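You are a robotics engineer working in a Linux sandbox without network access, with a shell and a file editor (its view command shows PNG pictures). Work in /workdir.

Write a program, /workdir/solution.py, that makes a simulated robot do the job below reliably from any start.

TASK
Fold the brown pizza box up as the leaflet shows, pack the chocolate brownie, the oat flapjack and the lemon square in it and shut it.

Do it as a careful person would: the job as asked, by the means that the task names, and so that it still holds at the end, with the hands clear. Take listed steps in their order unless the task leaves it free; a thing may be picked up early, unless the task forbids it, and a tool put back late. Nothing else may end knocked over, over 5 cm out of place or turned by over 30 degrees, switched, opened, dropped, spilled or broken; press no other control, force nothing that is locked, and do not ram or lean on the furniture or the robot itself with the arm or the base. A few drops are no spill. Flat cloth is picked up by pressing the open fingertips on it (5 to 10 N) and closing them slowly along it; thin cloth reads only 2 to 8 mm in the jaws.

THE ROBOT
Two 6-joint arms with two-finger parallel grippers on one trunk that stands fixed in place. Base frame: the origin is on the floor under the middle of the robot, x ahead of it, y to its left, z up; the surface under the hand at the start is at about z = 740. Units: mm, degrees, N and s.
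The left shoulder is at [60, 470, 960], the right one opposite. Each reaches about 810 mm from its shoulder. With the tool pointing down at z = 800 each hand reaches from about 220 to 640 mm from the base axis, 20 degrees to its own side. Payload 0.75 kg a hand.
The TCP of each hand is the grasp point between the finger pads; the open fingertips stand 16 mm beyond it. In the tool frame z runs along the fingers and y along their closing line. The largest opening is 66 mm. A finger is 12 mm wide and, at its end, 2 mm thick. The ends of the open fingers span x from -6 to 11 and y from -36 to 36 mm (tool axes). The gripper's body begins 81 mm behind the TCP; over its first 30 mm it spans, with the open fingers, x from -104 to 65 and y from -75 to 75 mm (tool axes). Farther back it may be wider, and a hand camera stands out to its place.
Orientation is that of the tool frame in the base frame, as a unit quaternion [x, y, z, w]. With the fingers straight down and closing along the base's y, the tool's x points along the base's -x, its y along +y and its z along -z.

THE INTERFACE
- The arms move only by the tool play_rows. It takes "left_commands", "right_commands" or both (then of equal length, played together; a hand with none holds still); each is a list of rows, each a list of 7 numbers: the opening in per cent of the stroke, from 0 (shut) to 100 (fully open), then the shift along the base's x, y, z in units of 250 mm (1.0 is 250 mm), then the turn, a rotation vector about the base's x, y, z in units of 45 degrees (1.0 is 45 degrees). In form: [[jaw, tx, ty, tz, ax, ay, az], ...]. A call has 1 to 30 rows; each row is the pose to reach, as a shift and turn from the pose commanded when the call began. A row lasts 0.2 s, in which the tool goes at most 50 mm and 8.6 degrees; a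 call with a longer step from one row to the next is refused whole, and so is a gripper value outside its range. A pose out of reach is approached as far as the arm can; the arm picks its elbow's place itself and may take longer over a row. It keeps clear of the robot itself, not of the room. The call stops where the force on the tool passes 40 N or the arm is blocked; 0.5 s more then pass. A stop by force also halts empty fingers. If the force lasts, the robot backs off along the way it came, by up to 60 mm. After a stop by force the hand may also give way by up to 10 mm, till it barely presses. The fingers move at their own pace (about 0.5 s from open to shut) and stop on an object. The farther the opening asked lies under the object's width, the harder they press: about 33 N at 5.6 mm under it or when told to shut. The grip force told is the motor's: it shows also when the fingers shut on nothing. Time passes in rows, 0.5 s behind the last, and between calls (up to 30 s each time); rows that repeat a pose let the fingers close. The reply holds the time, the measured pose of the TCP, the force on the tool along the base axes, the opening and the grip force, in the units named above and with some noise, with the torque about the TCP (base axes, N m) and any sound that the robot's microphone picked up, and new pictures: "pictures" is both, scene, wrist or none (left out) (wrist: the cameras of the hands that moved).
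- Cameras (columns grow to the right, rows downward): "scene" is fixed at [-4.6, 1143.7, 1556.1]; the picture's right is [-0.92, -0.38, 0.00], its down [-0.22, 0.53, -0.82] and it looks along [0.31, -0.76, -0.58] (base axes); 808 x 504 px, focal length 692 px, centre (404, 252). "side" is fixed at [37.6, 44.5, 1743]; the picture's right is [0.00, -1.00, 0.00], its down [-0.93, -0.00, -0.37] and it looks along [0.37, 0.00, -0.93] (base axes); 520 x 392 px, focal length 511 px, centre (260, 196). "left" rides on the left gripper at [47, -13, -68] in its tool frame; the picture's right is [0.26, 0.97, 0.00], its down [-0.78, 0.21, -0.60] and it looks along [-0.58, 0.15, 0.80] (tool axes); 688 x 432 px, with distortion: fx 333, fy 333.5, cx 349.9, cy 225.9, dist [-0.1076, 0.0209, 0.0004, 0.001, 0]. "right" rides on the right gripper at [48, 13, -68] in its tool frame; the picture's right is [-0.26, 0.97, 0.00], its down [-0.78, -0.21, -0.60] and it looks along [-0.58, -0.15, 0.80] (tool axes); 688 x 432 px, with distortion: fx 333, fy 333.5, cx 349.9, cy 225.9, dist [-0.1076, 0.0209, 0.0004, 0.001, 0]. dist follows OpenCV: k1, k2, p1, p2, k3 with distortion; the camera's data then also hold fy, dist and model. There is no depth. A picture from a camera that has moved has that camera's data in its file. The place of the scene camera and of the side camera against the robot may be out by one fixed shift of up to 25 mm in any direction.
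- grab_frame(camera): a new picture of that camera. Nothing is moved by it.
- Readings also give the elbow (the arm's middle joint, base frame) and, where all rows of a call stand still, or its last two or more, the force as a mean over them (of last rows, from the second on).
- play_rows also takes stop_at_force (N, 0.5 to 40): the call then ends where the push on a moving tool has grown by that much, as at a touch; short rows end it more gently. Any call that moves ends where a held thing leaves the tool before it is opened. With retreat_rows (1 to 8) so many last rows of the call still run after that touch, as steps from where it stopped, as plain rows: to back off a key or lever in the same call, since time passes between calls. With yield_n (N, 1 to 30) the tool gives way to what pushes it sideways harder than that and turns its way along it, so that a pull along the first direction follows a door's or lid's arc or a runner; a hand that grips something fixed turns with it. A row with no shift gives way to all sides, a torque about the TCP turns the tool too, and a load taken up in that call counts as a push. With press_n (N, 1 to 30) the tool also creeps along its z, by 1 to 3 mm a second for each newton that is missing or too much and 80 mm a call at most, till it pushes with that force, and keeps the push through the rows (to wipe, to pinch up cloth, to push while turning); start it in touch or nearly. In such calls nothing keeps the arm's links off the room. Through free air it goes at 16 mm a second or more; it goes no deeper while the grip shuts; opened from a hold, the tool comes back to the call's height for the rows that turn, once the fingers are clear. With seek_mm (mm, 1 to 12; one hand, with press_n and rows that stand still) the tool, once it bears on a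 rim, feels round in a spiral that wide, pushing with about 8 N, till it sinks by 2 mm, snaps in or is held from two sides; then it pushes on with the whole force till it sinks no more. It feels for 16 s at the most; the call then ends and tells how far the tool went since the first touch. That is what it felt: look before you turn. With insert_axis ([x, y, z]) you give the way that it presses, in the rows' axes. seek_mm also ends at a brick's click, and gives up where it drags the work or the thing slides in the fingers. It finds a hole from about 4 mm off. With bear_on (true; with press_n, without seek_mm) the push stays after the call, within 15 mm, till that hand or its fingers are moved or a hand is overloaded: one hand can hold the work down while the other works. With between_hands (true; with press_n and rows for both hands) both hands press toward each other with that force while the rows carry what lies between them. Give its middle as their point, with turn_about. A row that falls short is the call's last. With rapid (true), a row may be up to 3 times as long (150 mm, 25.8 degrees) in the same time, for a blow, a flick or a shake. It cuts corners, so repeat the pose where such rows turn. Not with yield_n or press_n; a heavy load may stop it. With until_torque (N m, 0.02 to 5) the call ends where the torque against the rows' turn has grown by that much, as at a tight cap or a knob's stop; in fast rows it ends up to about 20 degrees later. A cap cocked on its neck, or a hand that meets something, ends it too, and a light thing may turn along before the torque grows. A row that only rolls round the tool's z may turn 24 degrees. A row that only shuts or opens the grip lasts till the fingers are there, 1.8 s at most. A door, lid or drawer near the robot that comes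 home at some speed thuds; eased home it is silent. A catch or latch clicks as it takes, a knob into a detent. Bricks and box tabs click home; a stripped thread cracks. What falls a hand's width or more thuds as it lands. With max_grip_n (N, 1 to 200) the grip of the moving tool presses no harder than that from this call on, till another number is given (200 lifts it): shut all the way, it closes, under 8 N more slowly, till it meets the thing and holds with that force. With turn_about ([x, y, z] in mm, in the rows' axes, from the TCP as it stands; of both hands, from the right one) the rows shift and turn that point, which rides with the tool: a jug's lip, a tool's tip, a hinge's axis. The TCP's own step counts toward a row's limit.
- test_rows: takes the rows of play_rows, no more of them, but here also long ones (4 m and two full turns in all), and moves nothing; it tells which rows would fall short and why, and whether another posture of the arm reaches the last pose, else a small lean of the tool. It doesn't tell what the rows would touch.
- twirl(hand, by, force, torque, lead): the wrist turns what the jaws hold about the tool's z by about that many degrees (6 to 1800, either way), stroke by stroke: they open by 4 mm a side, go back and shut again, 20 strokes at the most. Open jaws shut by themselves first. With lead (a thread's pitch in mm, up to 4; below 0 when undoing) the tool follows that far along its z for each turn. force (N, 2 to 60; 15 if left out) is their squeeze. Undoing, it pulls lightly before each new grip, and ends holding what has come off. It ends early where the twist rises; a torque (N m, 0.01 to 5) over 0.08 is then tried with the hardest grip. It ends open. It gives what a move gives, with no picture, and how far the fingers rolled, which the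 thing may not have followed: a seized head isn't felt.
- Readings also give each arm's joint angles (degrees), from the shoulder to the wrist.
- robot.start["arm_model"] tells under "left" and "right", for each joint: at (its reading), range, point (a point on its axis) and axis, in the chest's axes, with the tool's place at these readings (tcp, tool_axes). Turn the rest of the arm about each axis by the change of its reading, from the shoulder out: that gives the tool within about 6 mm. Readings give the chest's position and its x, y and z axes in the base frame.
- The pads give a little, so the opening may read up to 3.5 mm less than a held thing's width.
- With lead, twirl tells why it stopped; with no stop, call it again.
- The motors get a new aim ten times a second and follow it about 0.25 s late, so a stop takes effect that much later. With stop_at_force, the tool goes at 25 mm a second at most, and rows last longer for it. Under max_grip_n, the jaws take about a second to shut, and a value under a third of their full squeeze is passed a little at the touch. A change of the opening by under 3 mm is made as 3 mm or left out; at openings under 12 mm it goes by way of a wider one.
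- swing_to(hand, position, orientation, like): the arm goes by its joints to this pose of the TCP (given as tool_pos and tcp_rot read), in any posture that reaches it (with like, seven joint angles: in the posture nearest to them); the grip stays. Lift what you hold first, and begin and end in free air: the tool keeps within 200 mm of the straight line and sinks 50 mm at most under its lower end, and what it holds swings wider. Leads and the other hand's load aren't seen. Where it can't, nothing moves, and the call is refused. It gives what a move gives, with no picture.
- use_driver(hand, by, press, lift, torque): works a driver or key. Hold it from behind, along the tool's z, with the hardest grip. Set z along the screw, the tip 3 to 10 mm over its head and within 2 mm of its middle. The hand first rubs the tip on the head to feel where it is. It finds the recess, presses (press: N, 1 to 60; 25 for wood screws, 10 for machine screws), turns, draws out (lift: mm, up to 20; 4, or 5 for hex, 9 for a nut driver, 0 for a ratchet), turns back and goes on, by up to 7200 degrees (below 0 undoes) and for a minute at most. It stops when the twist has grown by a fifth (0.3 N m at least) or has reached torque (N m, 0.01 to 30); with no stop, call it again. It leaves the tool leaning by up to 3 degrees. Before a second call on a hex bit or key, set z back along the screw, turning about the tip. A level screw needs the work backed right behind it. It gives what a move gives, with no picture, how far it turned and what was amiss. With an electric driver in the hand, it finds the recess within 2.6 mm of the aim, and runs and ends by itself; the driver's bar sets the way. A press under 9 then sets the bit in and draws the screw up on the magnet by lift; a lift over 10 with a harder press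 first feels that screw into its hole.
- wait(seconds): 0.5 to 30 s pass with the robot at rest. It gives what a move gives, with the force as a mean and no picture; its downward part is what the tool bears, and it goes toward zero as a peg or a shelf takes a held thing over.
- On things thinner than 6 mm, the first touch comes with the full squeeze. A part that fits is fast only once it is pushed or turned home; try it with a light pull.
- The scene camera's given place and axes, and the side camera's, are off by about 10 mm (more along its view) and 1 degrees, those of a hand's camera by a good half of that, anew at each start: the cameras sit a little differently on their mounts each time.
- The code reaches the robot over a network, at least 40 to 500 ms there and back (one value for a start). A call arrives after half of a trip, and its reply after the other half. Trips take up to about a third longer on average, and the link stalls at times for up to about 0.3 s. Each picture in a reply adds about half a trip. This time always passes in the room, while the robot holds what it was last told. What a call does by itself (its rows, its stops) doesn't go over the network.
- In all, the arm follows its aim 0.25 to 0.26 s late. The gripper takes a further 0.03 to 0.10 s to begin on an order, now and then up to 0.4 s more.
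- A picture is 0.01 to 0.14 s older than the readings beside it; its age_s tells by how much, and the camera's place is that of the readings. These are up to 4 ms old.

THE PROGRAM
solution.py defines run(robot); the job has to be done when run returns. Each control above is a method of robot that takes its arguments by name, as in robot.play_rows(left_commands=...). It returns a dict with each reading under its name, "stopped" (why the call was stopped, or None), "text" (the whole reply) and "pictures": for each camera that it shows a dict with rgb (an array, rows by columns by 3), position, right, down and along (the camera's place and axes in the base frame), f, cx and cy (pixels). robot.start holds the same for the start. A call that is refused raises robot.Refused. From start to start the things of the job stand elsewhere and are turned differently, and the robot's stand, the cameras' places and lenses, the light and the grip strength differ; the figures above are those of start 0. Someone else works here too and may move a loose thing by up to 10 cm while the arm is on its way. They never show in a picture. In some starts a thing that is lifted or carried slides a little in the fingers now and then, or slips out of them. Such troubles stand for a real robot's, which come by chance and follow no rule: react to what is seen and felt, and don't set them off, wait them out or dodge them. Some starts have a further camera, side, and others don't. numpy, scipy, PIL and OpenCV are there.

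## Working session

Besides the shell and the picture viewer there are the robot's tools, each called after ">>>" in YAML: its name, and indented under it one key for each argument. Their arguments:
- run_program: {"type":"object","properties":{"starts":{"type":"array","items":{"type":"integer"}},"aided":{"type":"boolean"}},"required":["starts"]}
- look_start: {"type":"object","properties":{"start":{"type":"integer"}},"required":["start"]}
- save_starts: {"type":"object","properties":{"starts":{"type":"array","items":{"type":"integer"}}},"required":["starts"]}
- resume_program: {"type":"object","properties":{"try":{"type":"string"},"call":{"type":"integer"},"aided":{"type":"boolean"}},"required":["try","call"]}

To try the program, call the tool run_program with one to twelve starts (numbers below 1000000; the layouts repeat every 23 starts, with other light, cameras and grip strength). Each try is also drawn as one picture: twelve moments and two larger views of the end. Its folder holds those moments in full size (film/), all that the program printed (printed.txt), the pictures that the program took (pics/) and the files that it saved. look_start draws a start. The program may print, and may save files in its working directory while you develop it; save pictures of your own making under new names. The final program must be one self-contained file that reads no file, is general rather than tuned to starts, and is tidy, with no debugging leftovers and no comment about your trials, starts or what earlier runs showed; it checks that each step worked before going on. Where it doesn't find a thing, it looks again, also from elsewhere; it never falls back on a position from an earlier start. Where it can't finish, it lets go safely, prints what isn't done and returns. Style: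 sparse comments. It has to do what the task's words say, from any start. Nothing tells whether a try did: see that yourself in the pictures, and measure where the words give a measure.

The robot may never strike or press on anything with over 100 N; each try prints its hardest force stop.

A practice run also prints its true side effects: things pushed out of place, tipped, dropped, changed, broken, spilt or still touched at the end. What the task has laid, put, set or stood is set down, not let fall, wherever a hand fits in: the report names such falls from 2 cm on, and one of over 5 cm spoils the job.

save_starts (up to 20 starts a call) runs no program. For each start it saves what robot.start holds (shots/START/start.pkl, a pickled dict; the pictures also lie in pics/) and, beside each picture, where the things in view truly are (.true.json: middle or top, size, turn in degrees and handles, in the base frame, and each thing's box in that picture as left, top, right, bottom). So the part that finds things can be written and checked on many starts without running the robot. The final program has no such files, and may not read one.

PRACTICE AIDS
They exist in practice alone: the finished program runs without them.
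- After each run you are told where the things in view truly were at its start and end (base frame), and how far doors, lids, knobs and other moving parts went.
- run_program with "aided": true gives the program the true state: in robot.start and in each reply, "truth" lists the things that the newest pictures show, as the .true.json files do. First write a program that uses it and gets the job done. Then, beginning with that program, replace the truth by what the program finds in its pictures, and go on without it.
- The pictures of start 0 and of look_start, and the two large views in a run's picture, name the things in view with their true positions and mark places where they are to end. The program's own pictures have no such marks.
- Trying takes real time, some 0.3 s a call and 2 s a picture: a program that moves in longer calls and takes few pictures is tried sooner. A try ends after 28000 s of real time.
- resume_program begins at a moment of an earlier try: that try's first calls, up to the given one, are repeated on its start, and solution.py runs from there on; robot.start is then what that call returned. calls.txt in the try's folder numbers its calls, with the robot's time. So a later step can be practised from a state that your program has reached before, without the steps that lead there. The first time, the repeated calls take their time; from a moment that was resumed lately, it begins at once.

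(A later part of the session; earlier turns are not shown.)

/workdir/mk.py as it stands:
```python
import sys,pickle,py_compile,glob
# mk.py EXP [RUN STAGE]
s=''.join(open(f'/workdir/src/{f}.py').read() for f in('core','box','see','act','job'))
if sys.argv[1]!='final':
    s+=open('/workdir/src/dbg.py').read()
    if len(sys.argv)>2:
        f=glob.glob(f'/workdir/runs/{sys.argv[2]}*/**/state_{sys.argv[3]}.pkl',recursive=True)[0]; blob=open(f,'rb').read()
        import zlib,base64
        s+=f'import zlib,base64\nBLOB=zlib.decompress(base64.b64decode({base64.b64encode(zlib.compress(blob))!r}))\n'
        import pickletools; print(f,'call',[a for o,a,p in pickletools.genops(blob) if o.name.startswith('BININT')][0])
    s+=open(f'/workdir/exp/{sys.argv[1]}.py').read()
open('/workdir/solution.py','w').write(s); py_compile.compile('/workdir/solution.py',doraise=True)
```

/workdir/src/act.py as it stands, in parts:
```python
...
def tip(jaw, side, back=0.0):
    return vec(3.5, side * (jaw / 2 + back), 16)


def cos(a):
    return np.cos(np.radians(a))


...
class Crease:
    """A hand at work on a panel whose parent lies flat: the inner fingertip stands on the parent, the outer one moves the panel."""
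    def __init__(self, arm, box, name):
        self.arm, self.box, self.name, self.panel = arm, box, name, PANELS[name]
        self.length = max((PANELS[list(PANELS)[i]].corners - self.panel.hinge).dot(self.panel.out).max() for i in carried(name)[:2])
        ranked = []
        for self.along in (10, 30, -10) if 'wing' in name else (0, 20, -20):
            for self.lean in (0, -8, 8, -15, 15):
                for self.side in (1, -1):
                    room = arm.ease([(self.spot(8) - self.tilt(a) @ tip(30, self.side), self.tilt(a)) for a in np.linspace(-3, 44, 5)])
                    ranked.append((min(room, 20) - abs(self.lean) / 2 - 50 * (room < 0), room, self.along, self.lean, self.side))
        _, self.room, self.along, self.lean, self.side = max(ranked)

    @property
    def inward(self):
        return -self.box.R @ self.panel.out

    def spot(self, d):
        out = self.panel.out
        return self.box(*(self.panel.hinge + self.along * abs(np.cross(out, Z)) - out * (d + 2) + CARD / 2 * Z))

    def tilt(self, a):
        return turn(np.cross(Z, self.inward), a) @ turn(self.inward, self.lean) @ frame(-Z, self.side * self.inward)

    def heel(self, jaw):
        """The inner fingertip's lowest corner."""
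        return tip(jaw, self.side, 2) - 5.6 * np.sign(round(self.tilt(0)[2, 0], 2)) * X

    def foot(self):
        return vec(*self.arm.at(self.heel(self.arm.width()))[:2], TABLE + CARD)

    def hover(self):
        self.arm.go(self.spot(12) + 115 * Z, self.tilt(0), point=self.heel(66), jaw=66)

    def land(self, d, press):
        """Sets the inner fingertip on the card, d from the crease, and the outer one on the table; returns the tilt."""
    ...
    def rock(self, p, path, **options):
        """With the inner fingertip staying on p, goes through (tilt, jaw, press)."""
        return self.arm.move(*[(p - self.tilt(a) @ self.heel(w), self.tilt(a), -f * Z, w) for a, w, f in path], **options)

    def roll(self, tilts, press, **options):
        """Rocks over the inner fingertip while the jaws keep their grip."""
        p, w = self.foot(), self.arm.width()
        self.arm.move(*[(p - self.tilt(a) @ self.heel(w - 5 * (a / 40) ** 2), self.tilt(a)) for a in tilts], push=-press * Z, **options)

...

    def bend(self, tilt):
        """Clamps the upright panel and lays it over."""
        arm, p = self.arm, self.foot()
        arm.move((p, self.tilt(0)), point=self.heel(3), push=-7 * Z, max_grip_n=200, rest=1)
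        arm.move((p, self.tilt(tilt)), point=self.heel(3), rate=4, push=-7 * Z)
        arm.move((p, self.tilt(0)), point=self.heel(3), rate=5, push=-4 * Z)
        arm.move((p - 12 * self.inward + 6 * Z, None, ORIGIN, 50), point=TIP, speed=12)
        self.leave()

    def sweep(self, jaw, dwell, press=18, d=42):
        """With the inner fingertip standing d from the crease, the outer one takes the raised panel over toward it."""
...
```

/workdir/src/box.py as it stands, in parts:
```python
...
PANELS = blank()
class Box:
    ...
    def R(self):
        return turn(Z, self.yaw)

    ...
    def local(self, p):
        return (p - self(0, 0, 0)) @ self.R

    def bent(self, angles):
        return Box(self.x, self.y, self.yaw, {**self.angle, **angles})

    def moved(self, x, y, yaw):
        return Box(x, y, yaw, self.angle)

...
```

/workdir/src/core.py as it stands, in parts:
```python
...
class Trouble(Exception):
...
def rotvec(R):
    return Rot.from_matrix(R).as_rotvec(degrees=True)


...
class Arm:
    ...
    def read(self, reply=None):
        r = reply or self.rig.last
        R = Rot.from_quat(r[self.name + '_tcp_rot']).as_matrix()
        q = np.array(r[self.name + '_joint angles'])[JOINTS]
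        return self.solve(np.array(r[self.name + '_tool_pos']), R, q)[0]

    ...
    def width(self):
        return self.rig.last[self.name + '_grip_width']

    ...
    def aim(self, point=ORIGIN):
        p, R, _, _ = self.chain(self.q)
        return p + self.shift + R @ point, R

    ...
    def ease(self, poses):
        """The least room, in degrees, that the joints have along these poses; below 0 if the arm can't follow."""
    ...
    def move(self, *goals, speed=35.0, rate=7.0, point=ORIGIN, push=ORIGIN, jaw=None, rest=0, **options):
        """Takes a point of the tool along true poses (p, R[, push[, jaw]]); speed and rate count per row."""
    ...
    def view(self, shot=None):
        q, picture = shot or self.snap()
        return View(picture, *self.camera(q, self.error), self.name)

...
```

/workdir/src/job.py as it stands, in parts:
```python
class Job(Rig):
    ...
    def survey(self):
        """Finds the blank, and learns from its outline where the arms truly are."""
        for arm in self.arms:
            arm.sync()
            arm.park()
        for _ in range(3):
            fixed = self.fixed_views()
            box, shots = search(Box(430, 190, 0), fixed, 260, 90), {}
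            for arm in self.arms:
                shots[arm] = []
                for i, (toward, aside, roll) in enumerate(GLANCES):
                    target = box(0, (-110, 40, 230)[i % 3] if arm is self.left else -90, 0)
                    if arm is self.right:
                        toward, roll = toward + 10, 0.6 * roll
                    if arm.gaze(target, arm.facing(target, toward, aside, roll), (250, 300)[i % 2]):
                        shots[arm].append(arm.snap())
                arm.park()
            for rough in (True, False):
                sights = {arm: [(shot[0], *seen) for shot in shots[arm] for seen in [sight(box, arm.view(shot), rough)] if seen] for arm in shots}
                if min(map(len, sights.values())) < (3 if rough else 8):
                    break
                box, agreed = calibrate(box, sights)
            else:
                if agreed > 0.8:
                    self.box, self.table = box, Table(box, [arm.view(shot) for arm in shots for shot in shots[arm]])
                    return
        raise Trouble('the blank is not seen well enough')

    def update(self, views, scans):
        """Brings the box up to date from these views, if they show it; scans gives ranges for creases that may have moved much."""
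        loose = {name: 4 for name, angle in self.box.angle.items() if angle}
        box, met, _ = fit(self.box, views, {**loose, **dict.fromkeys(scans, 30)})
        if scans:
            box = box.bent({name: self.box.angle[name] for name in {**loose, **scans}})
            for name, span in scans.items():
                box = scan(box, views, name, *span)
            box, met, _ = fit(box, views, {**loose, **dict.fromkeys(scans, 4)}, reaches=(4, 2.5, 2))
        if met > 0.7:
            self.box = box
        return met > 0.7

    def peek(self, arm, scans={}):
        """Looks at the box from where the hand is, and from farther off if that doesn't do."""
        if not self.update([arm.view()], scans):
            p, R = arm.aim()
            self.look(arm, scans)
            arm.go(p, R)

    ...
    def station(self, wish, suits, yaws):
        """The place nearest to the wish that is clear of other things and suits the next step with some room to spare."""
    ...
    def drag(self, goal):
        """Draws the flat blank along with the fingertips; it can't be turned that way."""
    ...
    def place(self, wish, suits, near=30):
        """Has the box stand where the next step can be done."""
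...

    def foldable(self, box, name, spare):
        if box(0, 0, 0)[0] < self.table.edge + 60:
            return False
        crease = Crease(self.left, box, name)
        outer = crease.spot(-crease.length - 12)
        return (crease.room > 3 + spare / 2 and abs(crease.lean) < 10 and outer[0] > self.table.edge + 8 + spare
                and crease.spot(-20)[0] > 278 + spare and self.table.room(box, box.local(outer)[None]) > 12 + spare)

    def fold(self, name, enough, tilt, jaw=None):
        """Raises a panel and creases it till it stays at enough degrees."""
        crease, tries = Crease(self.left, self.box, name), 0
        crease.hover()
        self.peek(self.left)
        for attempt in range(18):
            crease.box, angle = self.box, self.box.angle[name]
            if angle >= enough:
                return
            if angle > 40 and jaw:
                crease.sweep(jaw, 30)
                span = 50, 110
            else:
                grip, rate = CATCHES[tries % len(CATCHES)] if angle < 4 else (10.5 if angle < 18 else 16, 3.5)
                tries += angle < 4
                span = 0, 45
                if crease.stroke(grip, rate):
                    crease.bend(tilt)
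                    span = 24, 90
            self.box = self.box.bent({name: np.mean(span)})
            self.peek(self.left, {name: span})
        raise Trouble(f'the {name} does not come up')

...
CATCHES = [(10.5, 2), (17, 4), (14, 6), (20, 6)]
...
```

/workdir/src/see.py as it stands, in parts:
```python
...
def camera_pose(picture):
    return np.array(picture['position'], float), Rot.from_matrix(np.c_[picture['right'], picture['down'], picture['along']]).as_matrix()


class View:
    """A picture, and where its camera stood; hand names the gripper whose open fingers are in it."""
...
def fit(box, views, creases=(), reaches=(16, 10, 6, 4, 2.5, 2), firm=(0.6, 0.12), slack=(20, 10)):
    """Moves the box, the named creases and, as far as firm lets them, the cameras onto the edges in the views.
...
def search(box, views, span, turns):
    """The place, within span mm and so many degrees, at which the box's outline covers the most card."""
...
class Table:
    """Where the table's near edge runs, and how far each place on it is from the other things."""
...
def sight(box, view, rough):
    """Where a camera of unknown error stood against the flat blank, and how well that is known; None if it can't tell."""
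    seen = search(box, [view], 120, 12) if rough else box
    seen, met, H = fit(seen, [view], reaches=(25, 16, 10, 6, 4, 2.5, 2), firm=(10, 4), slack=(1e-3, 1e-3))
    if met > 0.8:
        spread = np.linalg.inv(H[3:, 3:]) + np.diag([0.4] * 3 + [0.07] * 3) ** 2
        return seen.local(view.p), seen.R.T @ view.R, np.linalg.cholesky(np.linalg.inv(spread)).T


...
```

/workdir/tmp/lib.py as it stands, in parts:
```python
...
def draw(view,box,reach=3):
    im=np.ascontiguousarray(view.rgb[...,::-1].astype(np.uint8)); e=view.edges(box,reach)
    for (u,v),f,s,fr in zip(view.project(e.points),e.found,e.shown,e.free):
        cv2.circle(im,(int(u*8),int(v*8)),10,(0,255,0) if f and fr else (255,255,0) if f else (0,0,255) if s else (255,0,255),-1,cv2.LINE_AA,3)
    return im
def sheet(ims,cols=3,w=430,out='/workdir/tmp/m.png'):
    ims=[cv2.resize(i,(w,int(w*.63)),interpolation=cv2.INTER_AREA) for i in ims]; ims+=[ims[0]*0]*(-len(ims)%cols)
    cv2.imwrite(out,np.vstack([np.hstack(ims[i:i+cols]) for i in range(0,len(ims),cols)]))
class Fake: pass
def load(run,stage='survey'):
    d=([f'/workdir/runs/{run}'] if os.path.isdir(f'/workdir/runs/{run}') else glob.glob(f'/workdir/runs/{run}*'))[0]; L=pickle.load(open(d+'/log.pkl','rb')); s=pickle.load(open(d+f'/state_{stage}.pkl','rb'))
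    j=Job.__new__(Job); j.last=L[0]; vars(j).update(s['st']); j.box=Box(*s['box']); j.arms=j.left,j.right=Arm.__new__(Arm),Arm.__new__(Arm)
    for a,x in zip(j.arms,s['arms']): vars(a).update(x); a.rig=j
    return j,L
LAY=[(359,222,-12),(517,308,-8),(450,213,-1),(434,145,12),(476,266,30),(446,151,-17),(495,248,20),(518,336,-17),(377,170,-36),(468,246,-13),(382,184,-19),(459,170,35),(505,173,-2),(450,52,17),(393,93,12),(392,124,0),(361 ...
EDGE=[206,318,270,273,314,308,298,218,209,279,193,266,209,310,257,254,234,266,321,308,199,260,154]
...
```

>>> run_program:
  starts: [1,13,12]
  aided: true

```text
start 1: the program ran to its end; ended at 298 s after 116 calls; force stops 0; side effects: bake box is still touched; picture: runs/071_start1/film.png
truly, at the start (base frame, mm): brown pizza box middle [517.0, 308.0, 741.0], turned -8.0 degrees; chocolate brownie middle [443.0, -53.0, 758.0], turned -121.0 degrees; brown pizza box inside top [517.0, 309.0, 743.0], turned -8.0 degrees; oat flapjack middle [507.0, -101.0, 757.0], turned -131.0 degrees; lemon square middle [571.0, -149.0, 757.0], turned -124.0 degrees; white serving board middle [507.0, -101.0, 744.0], turned -127.0 degrees; brown pizza box left front ear middle [393.0, 210.0, 741.0], turned to -0.0 degrees (shut 90.0, open 0.0); brown pizza box left side middle [410.0, 323.0, 741.0], turned to 0.0 degrees (shut 90.0, open 0.0); brown pizza box front wall middle [500.0, 196.0, 741.0], turned to -0.0 degrees (shut 90.0, open 0.0); brown pizza box wall top middle [496.0, 168.0, 741.0], turned to -0.0 degrees (shut 90.0, open 0.0); brown pizza box inner wall middle [492.0, 142.0, 741.0], turned to 0.0 degrees (shut 90.0, open 0.0); brown pizza box left back ear middle [426.0, 435.0, 741.0],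 turned to 0.0 degrees (shut 90.0, open 0.0); brown pizza box back wall middle [533.0, 420.0, 741.0], turned to -0.0 degrees (shut 90.0, open 0.0); brown pizza box right front ear middle [607.0, 178.0, 741.0], turned to -0.0 degrees (shut 90.0, open 0.0); brown pizza box right side middle [624.0, 292.0, 741.0], turned to 0.0 degrees (shut 90.0, open 0.0); brown pizza box left lid wing middle [452.0, 544.0, 741.0], turned to 0.0 degrees (shut 90.0, open 0.0)
truly, at the end (base frame, mm): brown pizza box middle [543.0, 304.0, 741.0], turned -9.0 degrees; chocolate brownie middle [443.0, -53.0, 758.0], turned -121.0 degrees; brown pizza box inside top [543.0, 306.0, 743.0], turned -9.0 degrees; oat flapjack middle [507.0, -101.0, 757.0], turned -131.0 degrees; lemon square middle [571.0, -149.0, 757.0], turned -124.0 degrees; brown pizza box left side middle [450.0, 319.0, 763.0], turned to 65.4 degrees (shut 90.0, open 0.0); brown pizza box left back ear middle [467.0, 430.0, 763.0], turned to 0.0 degrees (shut 90.0, open 0.0); brown pizza box back wall middle [560.0, 416.0, 741.0], turned to 0.0 degrees (shut 90.0, open 0.0); brown pizza box left front ear middle [432.0, 205.0, 763.0], turned to -0.0 degrees (shut 90.0, open 0.0); brown pizza box front wall middle [525.0, 192.0, 742.0], turned to 0.2 degrees (shut 90.0, open 0.0); brown pizza box wall top middle [521.0, 165.0, 742.0], turned to -0.1 degrees (shut 90.0, open 0.0); brown pizza box right side middle [650.0, 287.0, 742.0], turned to 0.2 degrees (shut 90.0, open 0.0); brown pizza box right back ear middle [667.0, 399.0, 742.0], turned to 0.2 degrees (shut 90.0, open 0.0); brown pizza box left lid wing middle [480.0, 541.0, 742.0], turned to 0.0 degrees (shut 90.0, open 0.0); brown pizza box inner wall middle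 [517.0, 139.0, 742.0], turned to -0.0 degrees (shut 90.0, open 0.0); brown pizza box lid middle [577.0, 523.0, 741.0], turned to -0.0 degrees (shut 90.0, open 0.0)
truly, parts that move: brown pizza box left front ear turns from 90 (shut) to 0 (open) degrees: -0 at the start, -0 to -0 on the way, -0 at the end; brown pizza box left side turns from 90 (shut) to 0 (open) degrees: 0 at the start, 0 to 119.5 on the way, 65.4 at the end; brown pizza box front wall turns from 90 (shut) to 0 (open) degrees: -0 at the start, -0 to 0.3 on the way, 0.2 at the end; brown pizza box wall top turns from 90 (shut) to 0 (open) degrees: -0 at the start, -0.1 to -0 on the way, -0.1 at the end; brown pizza box inner wall turns from 90 (shut) to 0 (open) degrees: 0 at the start, 0 to 0 on the way, -0 at the end; brown pizza box left back ear turns from 90 (shut) to 0 (open) degrees: 0 at the start, 0 to 0 on the way, 0 at the end; brown pizza box back wall turns from 90 (shut) to 0 (open) degrees: -0 at the start, -0 to -0 on the way, 0 at the end; brown pizza box right front ear turns from 90 (shut) to 0 (open) degrees: -0 at the start, -0 to -0 on the way, -0 at the end
60 cal [15, 3] 1.0 [ 1.1  0.   0.2 -0.4 -1.  -2.7 -2.2  0.3  1.1] [ 0.2 -0.5 -0.2 -2.5  0.4 -1.6  2.2 -0.3 -0.2]
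60 cal [15, 11] 1.0 [ 0.3 -0.   0.2 -0.4 -1.  -2.7  2.2 -1.   1.1] [ 1.6  0.6 -0.5 -5.  -1.4  0.4 -2.2  1.   0.7]
60 == survey box 520,307,-9 
62 see 1.01 520,306,-9 
72 see 1.00 523,306,-9 LS=22(22)
80 see 1.00 529,305,-9 LS=31(30)
88 see 1.01 538,304,-9 LS=38(38)
98 see 0.00 538,304,-9 LS=22(64)
102 see 0.81 539,304,-9 LS=24(64)
113 see 1.00 546,303,-9 LS=66(66)
116 TROUBLE the left hand cannot reach [510. 333. 764.] ['sides', 'fold', 'sweep', 'rock', 'move']

start 13: the program ran to its end; ended at 577 s after 198 calls; force stops 0; side effects: none; picture: runs/071_start13/film.png
truly, at the start (base frame, mm): brown pizza box middle [450.0, 52.0, 741.0], turned 17.0 degrees; chocolate brownie middle [497.0, -303.0, 758.0], turned -35.0 degrees; brown pizza box inside top [450.0, 54.0, 743.0], turned 17.0 degrees; oat flapjack middle [549.0, -242.0, 757.0], turned -45.0 degrees; lemon square middle [601.0, -182.0, 757.0], turned -38.0 degrees; brown pizza box left side middle [347.0, 20.0, 741.0], turned to 0.0 degrees (shut 90.0, open 0.0); brown pizza box left back ear middle [314.0, 128.0, 741.0], turned to 0.0 degrees (shut 90.0, open 0.0); brown pizza box left front ear middle [380.0, -90.0, 741.0], turned to -0.0 degrees (shut 90.0, open 0.0); brown pizza box back wall middle [417.0, 160.0, 741.0], turned to -0.0 degrees (shut 90.0, open 0.0); brown pizza box left lid wing middle [290.0, 238.0, 741.0], turned to 0.0 degrees (shut 90.0, open 0.0); brown pizza box front wall middle [483.0, -56.0, 741.0], turned to -0.0 degrees (shut 90.0, open 0.0); brown pizza box inner wall middle [499.0, -108.0, 741.0], turned to 0.0 degrees (shut 90.0, open 0.0); brown pizza box wall top middle [491.0, -83.0, 741.0], turned to -0.0 degrees (shut 90.0, open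 0.0); brown pizza box lid middle [385.0, 264.0, 741.0], turned to -0.0 degrees (shut 90.0, open 0.0); brown pizza box right side middle [553.0, 84.0, 741.0], turned to 0.0 degrees (shut 90.0, open 0.0); white serving board middle [549.0, -242.0, 744.0], turned -41.0 degrees
truly, at the end (base frame, mm): brown pizza box middle [349.0, 227.0, 741.0], turned 0.0 degrees; chocolate brownie middle [497.0, -303.0, 758.0], turned -35.0 degrees; brown pizza box inside top [349.0, 228.0, 743.0], turned 0.0 degrees; oat flapjack middle [549.0, -242.0, 757.0], turned -45.0 degrees; lemon square middle [601.0, -182.0, 757.0], turned -38.0 degrees; brown pizza box right side middle [435.0, 226.0, 766.0], turned to 85.0 degrees (shut 90.0, open 0.0); brown pizza box right back ear middle [439.0, 339.0, 765.0], turned to -6.7 degrees (shut 90.0, open 0.0); brown pizza box right front ear middle [438.0, 111.0, 765.0], turned to -6.7 degrees (shut 90.0, open 0.0); brown pizza box back wall middle [350.0, 340.0, 742.0], turned to -0.0 degrees (shut 90.0, open 0.0); brown pizza box left side middle [262.0, 227.0, 765.0], turned to 82.2 degrees (shut 90.0, open 0.0); brown pizza box front wall middle [348.0, 113.0, 742.0], turned to 0.1 degrees (shut 90.0, open 0.0); brown pizza box wall top middle [348.0, 86.0, 742.0], turned to -0.0 degrees (shut 90.0, open 0.0); brown pizza box left back ear middle [260.0, 340.0, 765.0], turned to -4.8 degrees (shut 90.0, open 0.0); brown pizza box left front ear middle [259.0, 113.0, 765.0], turned to -4.8 degrees (shut 90.0, open 0.0); brown pizza box inner wall middle [348.0, 59.0, 742.0], turned to -0.0 degrees (shut 90.0, open 0.0); brown pizza box right lid wing middle [449.0, 451.0, 742.0], turned to 0.0 degrees (shut 90.0, open 0.0)
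truly, parts that move: brown pizza box left side turns from 90 (shut) to 0 (open) degrees: 0 at the start, 0 to 144.6 on the way, 82.2 at the end; brown pizza box left back ear turns from 90 (shut) to 0 (open) degrees: 0 at the start, -15.7 to 0 on the way, -4.8 at the end; brown pizza box left front ear turns from 90 (shut) to 0 (open) degrees: -0 at the start, -15.8 to -0 on the way, -4.8 at the end; brown pizza box back wall turns from 90 (shut) to 0 (open) degrees: -0 at the start, -0 to 0.1 on the way, -0 at the end; brown pizza box left lid wing turns from 90 (shut) to 0 (open) degrees: 0 at the start, 0 to 0 on the way, 0 at the end; brown pizza box front wall turns from 90 (shut) to 0 (open) degrees: -0 at the start, -0 to 0.2 on the way, 0.1 at the end; brown pizza box inner wall turns from 90 (shut) to 0 (open) degrees: 0 at the start, 0 to 0 on the way, -0 at the end; brown pizza box wall top turns from 90 (shut) to 0 (open) degrees: -0 at the start, -0 to -0 on the way, -0 at the end
60 cal [8, 4] 1.0 [ 1.1  0.3 -0.2 -3.8 -2.4  3.  -2.   0.3  1. ] [-0.4 -0.   0.2  3.  -2.4 -3.7  2.  -0.3  0.5]
60 cal [15, 11] 1.0 [ 0.8  0.3  0.1 -4.  -2.8  3.  -3.1 -1.   0.9] [-0.7  0.1 -0.1  3.  -2.3 -4.4  3.1  1.   0.9]
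60 == survey box 458,58,17 
72 see 1.01 483,139,18 
75 see 1.01 484,139,18 
84 see 0.98 484,137,18 LS=21(19)
92 see 0.95 484,135,18 LS=32(28)
100 see 1.00 487,136,18 LS=38(34)
108 see 0.00 487,136,18 LS=22(65)
112 see 0.77 487,137,17 LS=42(65)
122 see 0.96 492,135,16 LS=86(83) LFE=0(-5) LBE=0(-5)
132 see 0.99 398,230,-1 LFE=0(-5) LBE=0(-5)
134 see 0.99 399,230,-1 LFE=0(-5) LBE=0(-5)
144 see 0.99 402,229,-0 RS=10(10) LFE=0(-5) LBE=0(-5)
153 see 1.00 391,229,1 RS=19(19) LFE=0(-5) LBE=0(-5)
163 see 0.98 382,230,1 RS=30(29) LFE=0(-5) LBE=0(-5)
172 see 0.00 382,230,1 RS=22(61) LFE=0(-5) LBE=0(-5)
176 see 0.79 374,230,1 RS=20(61) LFE=0(-5) LBE=0(-5)
188 see 1.02 363,232,-0 RS=65(65) LFE=0(-5) LBE=0(-5)
192 STOP sweep.rock.move l[55 20 13] F[1 2 8] w28/4 stopped in row 21 (left hand): the held thing left the tool; the commanded pose is now the measured one
198 see 0.82 357,231,-0 RS=86(85) LFE=0(-5) RFE=0(-7) LBE=0(-5) RBE=0(-7)
198 == sides box 357,231,-0 LS=83 RS=86

start 12: the program ran to its end; ended at 359 s after 172 calls; force stops 0; side effects: none; picture: runs/071_start12/film.png
truly, at the start (base frame, mm): brown pizza box middle [505.0, 173.0, 741.0], turned -2.0 degrees; chocolate brownie middle [377.0, -156.0, 758.0], turned -148.0 degrees; brown pizza box inside top [505.0, 174.0, 743.0], turned -2.0 degrees; oat flapjack middle [412.0, -228.0, 757.0], turned -158.0 degrees; lemon square middle [448.0, -299.0, 757.0], turned -151.0 degrees; white serving board middle [412.0, -228.0, 744.0], turned -154.0 degrees; brown pizza box left front ear middle [393.0, 62.0, 741.0], turned to -0.0 degrees (shut 90.0, open 0.0); brown pizza box left side middle [397.0, 177.0, 741.0], turned to 0.0 degrees (shut 90.0, open 0.0); brown pizza box front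 wall middle [501.0, 59.0, 741.0], turned to -0.0 degrees (shut 90.0, open 0.0); brown pizza box wall top middle [499.0, 32.0, 741.0], turned to -0.0 degrees (shut 90.0, open 0.0); brown pizza box inner wall middle [498.0, 5.0, 741.0], turned to 0.0 degrees (shut 90.0, open 0.0); brown pizza box left back ear middle [401.0, 289.0, 741.0], turned to 0.0 degrees (shut 90.0, open 0.0); brown pizza box back wall middle [509.0, 286.0, 741.0], turned to -0.0 degrees (shut 90.0, open 0.0); brown pizza box right front ear middle [608.0, 54.0, 741.0], turned to -0.0 degrees (shut 90.0, open 0.0); brown pizza box right side middle [613.0, 168.0, 741.0], turned to 0.0 degrees (shut 90.0, open 0.0); brown pizza box left lid wing middle [415.0, 401.0, 741.0], turned to 0.0 degrees (shut 90.0, open 0.0)
truly, at the end (base frame, mm): brown pizza box middle [505.0, 173.0, 741.0], turned -2.0 degrees; chocolate brownie middle [377.0, -156.0, 758.0], turned -148.0 degrees; brown pizza box inside top [505.0, 174.0, 743.0], turned -2.0 degrees; oat flapjack middle [412.0, -228.0, 757.0], turned -158.0 degrees; lemon square middle [448.0, -299.0, 757.0], turned -151.0 degrees; brown pizza box left lid wing middle [415.0, 401.0, 741.0], turned to 0.0 degrees (shut 90.0, open 0.0); brown pizza box left back ear middle [401.0, 289.0, 741.0], turned to 0.0 degrees (shut 90.0, open 0.0); white serving board middle [412.0, -228.0, 744.0], turned -154.0 degrees; brown pizza box lid middle [513.0, 394.0, 741.0], turned to 0.0 degrees (shut 90.0, open 0.0); brown pizza box back wall middle [509.0, 286.0, 741.0], turned to -0.0 degrees (shut 90.0, open 0.0); brown pizza box left side middle [397.0, 177.0, 741.0], turned to 0.0 degrees (shut 90.0, open 0.0); brown pizza box lid flap middle [517.0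, 497.0, 741.0], turned to 0.0 degrees (shut 90.0, open 0.0); brown pizza box right lid wing middle [612.0, 393.0, 741.0], turned to 0.0 degrees (shut 90.0, open 0.0); brown pizza box right back ear middle [617.0, 281.0, 741.0], turned to 0.0 degrees (shut 90.0, open 0.0); brown pizza box left front ear middle [393.0, 62.0, 741.0], turned to -0.0 degrees (shut 90.0, open 0.0); brown pizza box right side middle [613.0, 168.0, 741.0], turned to 0.0 degrees (shut 90.0, open 0.0)
truly, parts that move: brown pizza box left front ear turns from 90 (shut) to 0 (open) degrees: -0 at the start, -0 to -0 on the way, -0 at the end; brown pizza box left side turns from 90 (shut) to 0 (open) degrees: 0 at the start, 0 to 0 on the way, 0 at the end; brown pizza box front wall turns from 90 (shut) to 0 (open) degrees: -0 at the start, -0 to -0 on the way, -0 at the end; brown pizza box wall top turns from 90 (shut) to 0 (open) degrees: -0 at the start, -0 to -0 on the way, -0 at the end; brown pizza box inner wall turns from 90 (shut) to 0 (open) degrees: 0 at the start, 0 to 0 on the way, 0 at the end; brown pizza box left back ear turns from 90 (shut) to 0 (open) degrees: 0 at the start, 0 to 0 on the way, 0 at the end; brown pizza box back wall turns from 90 (shut) to 0 (open) degrees: -0 at the start, -0 to -0 on the way, -0 at the end; brown pizza box right front ear turns from 90 (shut) to 0 (open) degrees: -0 at the start, -0 to -0 on the way, -0 at the end
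172 TROUBLE the blank is not seen well enough ['survey']
```

```bash
cd /workdir; sed -n '/^62 see/,/^102 see/p' runs/071_start1/detail.txt; cat > tmp/t8.py <<'E'
exec(open('/workdir/tmp/lib.py').read())
L=pickle.load(open('/workdir/runs/071_start12/log.pkl','rb'))
r=Fake(); r.start=L[0]; j=Job(r)
fixed=[View(p,*camera_pose(p)) for r in L[1:12] for n,p in r.get('pictures',{}).items() if n not in('left','right')]
box=search(Box(430,190,0),fixed,260,90); print(len(fixed),box.x,box.y,box.yaw)
ims=[]
for r in L[1:62]:
    for n,p in r.get('pictures',{}).items():
        if n in('left','right'):
            a=getattr(j,n); v=a.view((a.read(r),p)); seen=search(box,[v],120,12)
            seen,met,H=fit(seen,[v],reaches=(25,16,10,6,4,2.5,2),firm=(10,4),slack=(1e-3,1e-3)); print(n,round(met,2),end='; ')
            if n=='right': ims.append(draw(v,seen))
sheet(ims[:9])
E
python3 tmp/t8.py
```

```text
62 see 1.01 520,306,-9 
63 stroke.land.move l[-104   20   11] F[2 0 3] w66/0
64 stroke.land.move l[-104   21    2] F[ 4  0 30] w66/0
65 stroke.land.move l[-104   21    2] F[-5  2 23] w65/0
66 fold.stroke.move l[-102   20    2] F[-12   2  27] w60/7 T 516,308,-8
67 stroke.roll.move l[-102   20    2] F[-11   1  24] w60/7 LS=2
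68 fold.stroke.grip l[-102   21    3] F[-10   3  23] w60/10 T 516,308,-9
69 stroke.roll.move l[-93  21  21] F[-11   2  26] w54/8 T 517,307,-9 LS=51
70 stroke.rock.move l[-105   20    3] F[ 7 -1 -2] w66/0 T 519,307,-9 LS=22
71 fold.stroke.move l[-107   20  115] F[ 0  1 -6] w66/0
72 view.snap.grip l[-106   20  117] F[ 3 -1 -4] w66/0
72 see 1.00 523,306,-9 LS=22(22)
73 stroke.land.move l[-102   20   11] F[2 0 3] w66/0
74 stroke.land.move l[-102   21    2] F[ 0  1 28] w66/0
75 fold.stroke.move l[-99  21   2] F[-7  1 26] w57/9 T 518,307,-9
76 fold.stroke.grip l[-99  21   2] F[-6  2 27] w56/15
77 stroke.roll.move l[-93  20  17] F[-12   2  22] w40/15 T 525,306,-8 LS=65
78 stroke.rock.move l[-110   20    3] F[ 8 -1 -3] w66/0 T 526,306,-8 LS=30
79 fold.stroke.move l[-111   20  115] F[ 0  0 -5] w66/0 T 525,306,-9
80 view.snap.grip l[-111   20  116] F[ 0  0 -5] w66/0
80 see 1.00 529,305,-9 LS=31(30)
81 stroke.land.move l[-101   20   11] F[-2  0  2] w66/0
82 stroke.land.move l[-100   20    2] F[ 2  0 27] w65/0
83 fold.stroke.move l[-96  20   2] F[-12   1  27] w54/9
84 fold.stroke.grip l[-95  20   2] F[-10   2  29] w54/14
85 stroke.roll.move l[-88  20  16] F[-10   1  22] w33/13 T 533,305,-8 LS=78
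86 stroke.rock.move l[-108   20    3] F[ 8 -1 -2] w66/0 T 534,305,-9 LS=38
87 fold.stroke.move l[-109   19  115] F[ 0  0 -5] w66/0
88 view.snap.grip l[-109   19  116] F[ 1 -1 -5] w66/0
88 see 1.01 538,304,-9 LS=38(38)
89 stroke.land.move l[-100   21   11] F[-7  1  3] w66/0
90 stroke.land.move l[-97  21   2] F[ 0  1 25] w65/0
91 stroke.land.move l[-97  21   2] F[-8  1 21] w66/0
92 stroke.land.move l[-97  21   2] F[ 6  0 24] w66/0
93 fold.stroke.move l[-92  21   2] F[-3  0 22] w51/4 T 533,305,-9 LS=42
94 fold.stroke.grip l[-89  21   2] F[ 1  1 18] w35/7 T 532,305,-9 LS=58
95 stroke.roll.move l[-84  21   6] F[-8  1 16] w5/16 T 534,305,-9 LS=120
96 stroke.rock.move l[-114   21    3] F[ 9 -1 -4] w66/0 T 537,304,-9 LS=64
97 fold.stroke.move l[-116   21  115] F[ 1  0 -6] w66/0 T 536,304,-9
98 view.snap.grip l[-116   21  116] F[ 0  0 -5] w66/0
98 see 0.00 538,304,-9 LS=22(64)
99 look.gaze.go l[-96  51 207] F[ 1  0 -5] w66/0
100 view.snap.grip l[-96  51 207] F[ 1  0 -4] w66/0
101 look.gaze.go l[-97 115 213] F[10  0  1] w66/0
102 view.snap.grip l[-98 115 213] F[9 0 1] w66/0
102 see 0.81 539,304,-9 LS=24(64)
2 502 146 -3
left 0.57; left 0.45; left 0.58; left 0.16; left 0.41; left 0.36; left 0.63; left 0.48; left 0.29; left 0.46; left 0.59; left 0.49; left 0.62; left 0.16; left 0.28; right 1.01; right 0.98; right 1.01; right 1.0; right 1.01; right 1.0; right 1.04; right 0.99; right 1.04; right 1.0; right 0.74; 
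```

```bash
cd /workdir; sed -i "s/if n=='right': ims.append(draw(v,seen))/if n=='left': ims.append(draw(v,seen)); print(np.percentile(v.tint[v.clear>0],(10,30,50,70,90)), np.percentile(v.warmth[v.clear>0],(10,90)))/; s/sheet(ims\[:9\])/sheet(ims[:4],2,600)/" tmp/t8.py; python3 tmp/t8.py | head -6
```

```text
2 502 146 -3
left 0.57; [-0.16 -0.13  0.09  0.41  0.61] [-23.55  74.74]
left 0.45; [-0.14  0.08  0.34  0.39  0.42] [-25.98  75.91]
left 0.58; [-0.14  0.09  0.37  0.41  0.54] [-26.72  79.43]
left 0.16; [-0.17 -0.14 -0.11  0.37  0.41] [-26.01  74.1 ]
left 0.41; [-0.15 -0.13  0.09  0.38  0.41] [-23.95  70.75]
```

View /workdir/tmp/m.png

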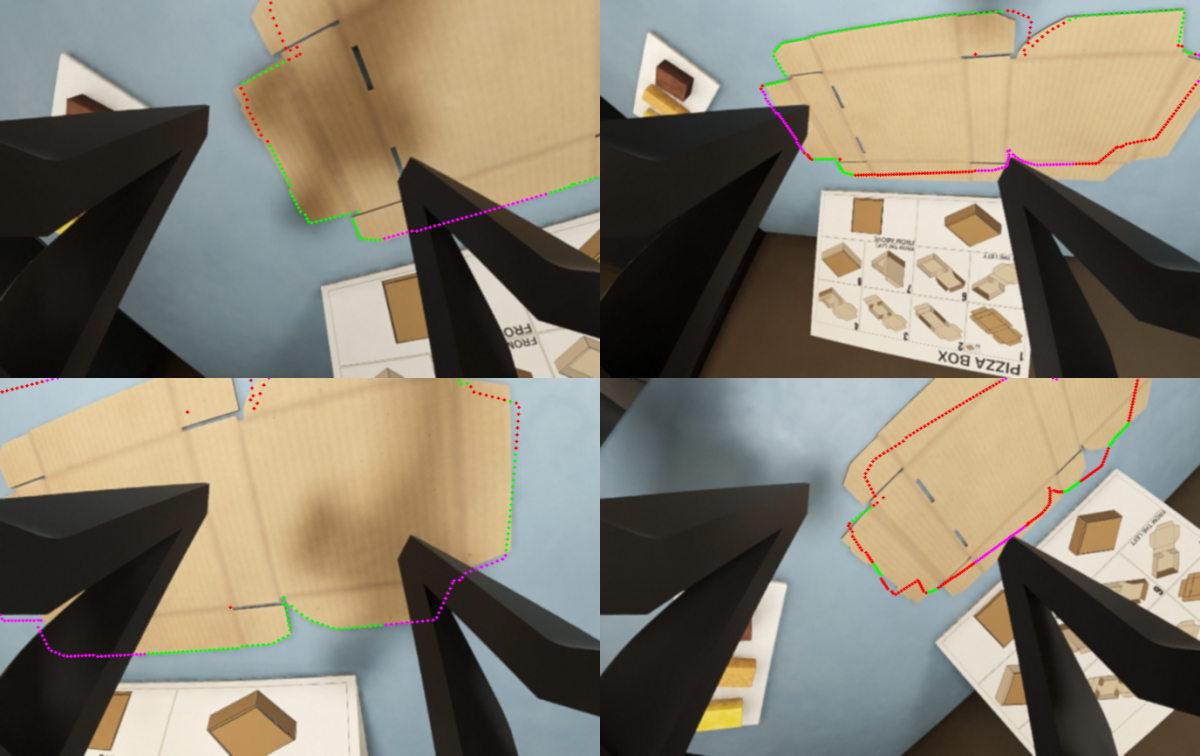

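```bash
cd /workdir; cat > tmp/t9.py <<'E'
exec(open('/workdir/tmp/lib.py').read())
L=pickle.load(open('/workdir/runs/071_start12/log.pkl','rb'))
r=Fake(); r.start=L[0]; j=Job(r)
for n in('left','right'): print({k:v for k,v in L[0]['pictures'][n].items() if k!='rgb'}, getattr(j,n).mount)
box=Box(505,173,-2)
for r in L[1:40]:
    for n,p in r.get('pictures',{}).items():
        if n in('left',):
            a=getattr(j,n); v=a.view((a.read(r),p)); p0,R0=v.p,v.R; seen=search(box,[v],120,12); o=[round(seen.x),round(seen.y),seen.yaw]
            for i in range(3):
                seen,met,H=fit(seen,[v],reaches=(40,40,25,16,10,6,4,2.5,2),firm=(20,8),slack=(1e-3,1e-3)); o.append(round(met,2))
            print(o,v.p-p0,rotvec(v.R@R0.T)@R0, np.linalg.norm(camera_pose(p)[0]-p0).round(1))
E
python3 tmp/t9.py
```

```text
{'position': array([ 292. ,   85.1, 1080.4]), 'right': array([-0.25,  0.97,  0.01]), 'down': array([0.78, 0.2 , 0.59]), 'along': array([ 0.57,  0.16, -0.81]), 'f': 333.0, 'cx': 349.9, 'cy': 225.9, 'fy': 333.5, 'dist': array([-0.11,  0.02,  0.  ,  0.  ,  0.  ]), 'model': 'radial', 'age_s': 0.036} (array([ 47.59, -12.57, -68.18]), array([[ 0.26, -0.78, -0.58],
       [ 0.97,  0.21,  0.15],
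       [ 0.  , -0.6 ,  0.8 ]]))
{'position': array([ 327.9, -265.8, 1034.8]), 'right': array([ 0.25,  0.97, -0.01]), 'down': array([ 0.78, -0.2 ,  0.59]), 'along': array([ 0.57, -0.16, -0.81]), 'f': 333.0, 'cx': 349.9, 'cy': 225.9, 'fy': 333.5, 'dist': array([-0.11,  0.02,  0.  ,  0.  ,  0.  ]), 'model': 'radial', 'age_s': 0.024} (array([ 48.12,  13.39, -67.1 ]), array([[-0.26, -0.78, -0.58],
       [ 0.97, -0.21, -0.15],
       [ 0.  , -0.6 ,  0.8 ]]))
[541, 181, np.int64(-8), np.float64(0.87), np.float64(0.9), np.float64(0.89)] [30.55 21.2   0.22] [ 2.34 -6.62 -0.06] 0.3
[529, 193, np.int64(-8), np.float64(1.01), np.float64(1.01), np.float64(1.01)] [42.81 45.04  2.99] [ 3.85 -4.87 -4.08] 0.6
[489, 205, np.int64(-8), np.float64(1.04), np.float64(1.04), np.float64(1.04)] [14.37 37.92  2.41] [ 1.46 -8.43 -0.16] 0.3
[589, 157, np.int64(-14), np.float64(0.25), np.float64(0.27), np.float64(0.97)] [70.41 39.84 -6.2 ] [ -0.32 -10.7    5.5 ] 0.2
[541, 125, np.int64(-14), np.float64(1.04), np.float64(1.04), np.float64(1.04)] [62.11  2.01 -7.36] [-3.26 -7.12  0.22] 0.5
[497, 293, np.int64(-8), np.float64(0.34), np.float64(0.43), np.float64(0.47)] [-24.88  48.21  41.08] [0.52 1.46 0.44] 0.4
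[533, 177, np.int64(-5), np.float64(1.01), np.float64(1.01), np.float64(1.01)] [35.88 17.9  -6.39] [-5.53 -6.1   0.82] 0.5
[489, 293, np.int64(-14), np.float64(0.61), np.float64(0.61), np.float64(0.65)] [-28.19  46.97  35.74] [ 0.53 -0.58  5.6 ] 0.3
[437, 293, np.int64(-2), np.float64(0.3), np.float64(0.34), np.float64(0.34)] [-18.98  -2.21 -13.28] [-3.49 -0.82 -6.05] 0.5
[521, 221, np.int64(-2), np.float64(0.67), np.float64(0.77), np.float64(0.9)] [ 9.56 44.48 14.02] [-0.59 -3.71 -3.22] 0.4
[473, 205, np.int64(-14), np.float64(0.66), np.float64(0.86), np.float64(1.02)] [ 9.7  61.12 11.03] [ 9.34 -3.35  2.37] 0.4
[529, 217, np.int64(-2), np.float64(0.51), np.float64(0.52), np.float64(1.05)] [30.08 57.26  7.11] [6.89 4.03 0.3 ] 0.3
[521, 197, np.int64(-2), np.float64(0.79), np.float64(1.05), np.float64(1.05)] [30.3  41.3  13.09] [ 7.96 -0.96  1.35] 0.5
[557, 217, np.int64(-14), np.float64(0.43), np.float64(0.5), np.float64(0.55)] [40.33 34.27 -7.5 ] [2.18 2.22 6.31] 0.5
[549, 269, np.int64(-14), np.float64(0.31), np.float64(0.31), np.float64(0.34)] [  8.28  -4.65 -16.41] [-0.43  1.41 -0.62] 0.5
```

```bash
cd /workdir; python3 - <<'E'
s=open('/workdir/src/see.py').read()
s=s.replace('''    seen, met, H = fit(seen, [view], reaches=(25, 16, 10, 6, 4, 2.5, 2), firm=(10, 4), slack=(1e-3, 1e-3))
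    if met > 0.8:
        spread = np.linalg.inv(H[3:, 3:]) + np.diag([0.4] * 3 + [0.07] * 3) ** 2
        return seen.local(view.p), seen.R.T @ view.R, np.linalg.cholesky(np.linalg.inv(spread)).T
''','''    for first in ((25,), (50, 50, 40, 30, 25), (60, 60, 40, 40, 25))[:3 if rough else 1]:
        seen, met, H = fit(seen, [view], reaches=(*first, 16, 10, 6, 4, 2.5, 2), firm=(20, 8), slack=(1e-3, 1e-3))
        if met > 0.9:
            spread = np.linalg.inv(H[3:, 3:]) + np.diag([0.4] * 3 + [0.07] * 3) ** 2
            return seen.local(view.p), seen.R.T @ view.R, np.linalg.cholesky(np.linalg.inv(spread)).T
''')
open('/workdir/src/see.py','w').write(s)
s=open('/workdir/src/job.py').read()
a=s.index('            for rough in (True, False):');b=s.index("        raise Trouble('the blank is not seen")
s=s[:a]+'''            if self.settle(box, shots):
                self.table = Table(self.box, [arm.view(shot) for arm in shots for shot in shots[arm]])
                return
'''+s[b:]
s=s.replace('''    def update(self''','''    def settle(self, box, shots):
        for arm in shots:
            arm.error = np.zeros(15)
        for rough in (True, False, True, False):
            sights = {arm: [(shot[0], *seen) for shot in shots[arm] for seen in [sight(box, arm.view(shot), rough)] if seen] for arm in shots}
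            if not any(sights.values()):
                break
            box, agreed = calibrate(box, sights)
            if not rough and agreed > 0.8 and all(len(sights[arm]) >= max(6, 0.7 * len(shots[arm])) for arm in shots):
                self.box = box
                return True
        return False

    def update(self''')
a=s.index('    def fold(');b=s.index('\n\nCATCHES')
s=s[:a]+'''    def fold(self, name, enough, tilt, jaw=None, wish=None):
        """Raises a panel and creases it till it stays at enough degrees."""
        crease, tries = None, 0
        for _ in range(18):
            angle = self.box.angle[name]
            if angle >= enough:
                return
            movable = max(self.box.angle['left side'], self.box.angle['right side']) > 45
            if movable and not self.foldable(self.box, name, -3):
                self.place(wish, lambda box, spare: self.foldable(box, name, spare, 25))
                crease = None
            if not crease or not crease.suits(self.box):
                crease = Crease(self.left, self.box, name)
                crease.hover()
                self.peek(self.left)
            crease.box = self.box
            if angle > 50 and jaw:
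                crease.sweep(jaw, 30)
                low, high = 50, 110
            else:
                grip, rate = CATCHES[tries % len(CATCHES)] if angle < 4 else (10.5 if angle < 16 else 18, 3.5)
                tries += angle < 4
                if crease.stroke(grip, rate):
                    crease.bend(tilt)
                low, high = 0, 84
            self.peek(self.left, {name: (low, high)})
        raise Trouble(f'the {name} does not come up')

    def sides(self):
        names = ['left side', 'right side']
        for _ in range(4):
            ready = [name for name in names if self.foldable(self.box, name, 0, 20)]
            if ready:
                break
            self.drag(self.station((self.box.x - 40, self.box.y + 70, 0), lambda box, spare: self.foldable(box, names[0], 2 * spare, 20), [self.box.yaw]))
        else:
            raise Trouble('the blank cannot be moved')
        for name in sorted(names, key=lambda name: name != ready[0]):
            wish = 395 if name == names[0] else 430, 235, 0
            if name != ready[0]:
                self.place(wish, lambda box, spare: self.foldable(box, name, spare, 25), near=60)
            self.fold(name, 76, 44, 22, wish)
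            self.box = self.box.bent({name.replace('side', end + ' ear'): -4 for end in ('front', 'back')})
'''+s[b:]
a=s.index('    def foldable(');b=s.index('    def fold(')
s=s[:a]+'''    def foldable(self, box, name, spare, drift=0):
        """Whether the left hand can work on this panel, also after its strokes have shifted the box by drift."""
        shifted = box.moved(*box(*(-drift * PANELS[name].out))[:2], box.yaw)
        for box in (box, shifted)[:2 if drift else 1]:
            if box.x < max(self.table.edge + 70, 365 if drift and box is shifted else 0):
                return False
            crease = Crease(self.left, box, name)
            outer = crease.spot(-crease.length - 12)
            if (crease.room < 3 + spare / 2 or abs(crease.lean) > 10 or outer[0] < self.table.edge + 8 + spare
                    or crease.spot(-20)[0] < 278 + spare or self.table.room(box, box.local(outer)[None]) < 12 + spare):
                return False
        return True

'''+s[b:]
open('/workdir/src/job.py','w').write(s)
s=open('/workdir/src/act.py').read()
s=s.replace('''                    room = arm.ease([(self.spot(8) - self.tilt(a) @ tip(30, self.side), self.tilt(a)) for a in np.linspace(-3, 44, 5)])
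''','''                    room = self.ease()
''')
s=s.replace('''    @property
    def inward''','''    def ease(self):
        poses = [(self.spot(d) - self.tilt(a) @ self.heel(w), self.tilt(a)) for d, a, w in ((12, -3, 66), (12, 20, 60), (0, 44, 3), (42, 38, 22))]
        return self.arm.ease(poses)

    def suits(self, box):
        self.box = box
        return self.ease() > 0

    @property
    def inward''')
a=s.index('    def roll(');b=s.index('    def bend(')
s=s[:a]+'''    def roll(self, tilts, press, creep=0):
        """Rocks over the inner fingertip while the jaws keep their grip; creep is how far that fingertip slides meanwhile."""
        p, w = self.foot(), self.arm.width()
        self.arm.move(*[(p - creep * a / 40 * self.inward - self.tilt(a) @ self.heel(w - 5 * (a / 40) ** 2), self.tilt(a)) for a in tilts], push=-press * Z)

    def stroke(self, grip, rate, press=19):
        """Pinches the panel's edge and takes it up some way; True once the jaws have shut it upright."""
        arm, angle = self.arm, self.box.angle[self.name]
        a = self.land(min(18, 60.5 - self.length * cos(angle)), press)
        arm.move((arm.aim()[0] + 4 * self.inward, None), push=-press * Z, jaw=0, max_grip_n=8 if angle < 4 else 10.5, rest=2)
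        if angle < 4:
            a += 1.2
            self.roll([a], press)
        arm.grip(0, rows=4 if angle > 26 else 1, max_grip_n=grip)
        if arm.width() < 30 and angle > 10:
            return True
        if arm.width() > 30:
            self.roll(np.arange(a + rate, 40, rate), press, 5 * (angle > 16))
            a = 38
        w, p = arm.width(), self.foot()
        self.rock(p, [(a * (1 - t), w + (66 - w) * t, press * min(0.5, 1 - t)) for t in (0.2, 0.4, 0.6, 0.8, 1)], jaw=w)
        arm.move((p + 10 * Z, None), (p + 115 * Z, None), point=self.heel(66), speed=20)
        return False

'''+s[b:]
open('/workdir/src/act.py','w').write(s)
E
cat > tmp/t8.py <<'E'
exec(open('/workdir/tmp/lib.py').read())
L=pickle.load(open('/workdir/runs/071_start12/log.pkl','rb'))
r=Fake(); r.start=L[0]; j=Job(r)
shots={a:[(a.read(r),r['pictures'][a.name]) for r in L[1:62] if a.name in r.get('pictures',{})] for a in j.arms}
_c=calibrate
def calibrate(b,s):
    r=_c(b,s); print([len(x) for x in s.values()],r[1],j.left.error); return r
t=time.time(); print(j.settle(Box(502,146,-3),shots),time.time()-t,j.box.x,j.box.y)
j.table=Table(j.box,[a.view(s) for a in shots for s in shots[a]]); print(j.table.edge)
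class T:
    def room(s,*a): return 100
j.table=T()
for i,(p,e) in enumerate(zip(LAY,EDGE)):
    j.table.edge=e; print(i,[n[0] for n in('left side','right side') if j.foldable(Box(*p),n,0,20)],end=' ')
E
python3 tmp/t8.py
```

```text
[9, 11] 1.0 [-2.   -0.22 -0.1   7.18  1.77 -1.06  4.54  1.95 -0.31 -3.08  0.45  1.19  0.26  0.02  0.05]
[15, 11] 1.0 [-2.04 -0.32  0.01  7.22  1.72 -1.04  4.2   2.13 -0.84 -3.45  0.71  0.75  0.29  0.07  0.05]
True 17.105847120285034 501.7128532281481 168.79493881148787
210.0
0 [] 1 [] 2 ['l', 'r'] 3 ['l', 'r'] 4 ['l', 'r'] 5 [] 6 ['l', 'r'] 7 [] 8 ['l'] 9 ['l'] 10 ['l'] 11 ['l', 'r'] 12 [] 13 [] 14 ['r'] 15 ['r'] 16 [] 17 [] 18 [] 19 [] 20 [] 21 [] 22 [] 
```

```bash
cd /workdir; python3 mk.py b
```

```text
(no output)
```

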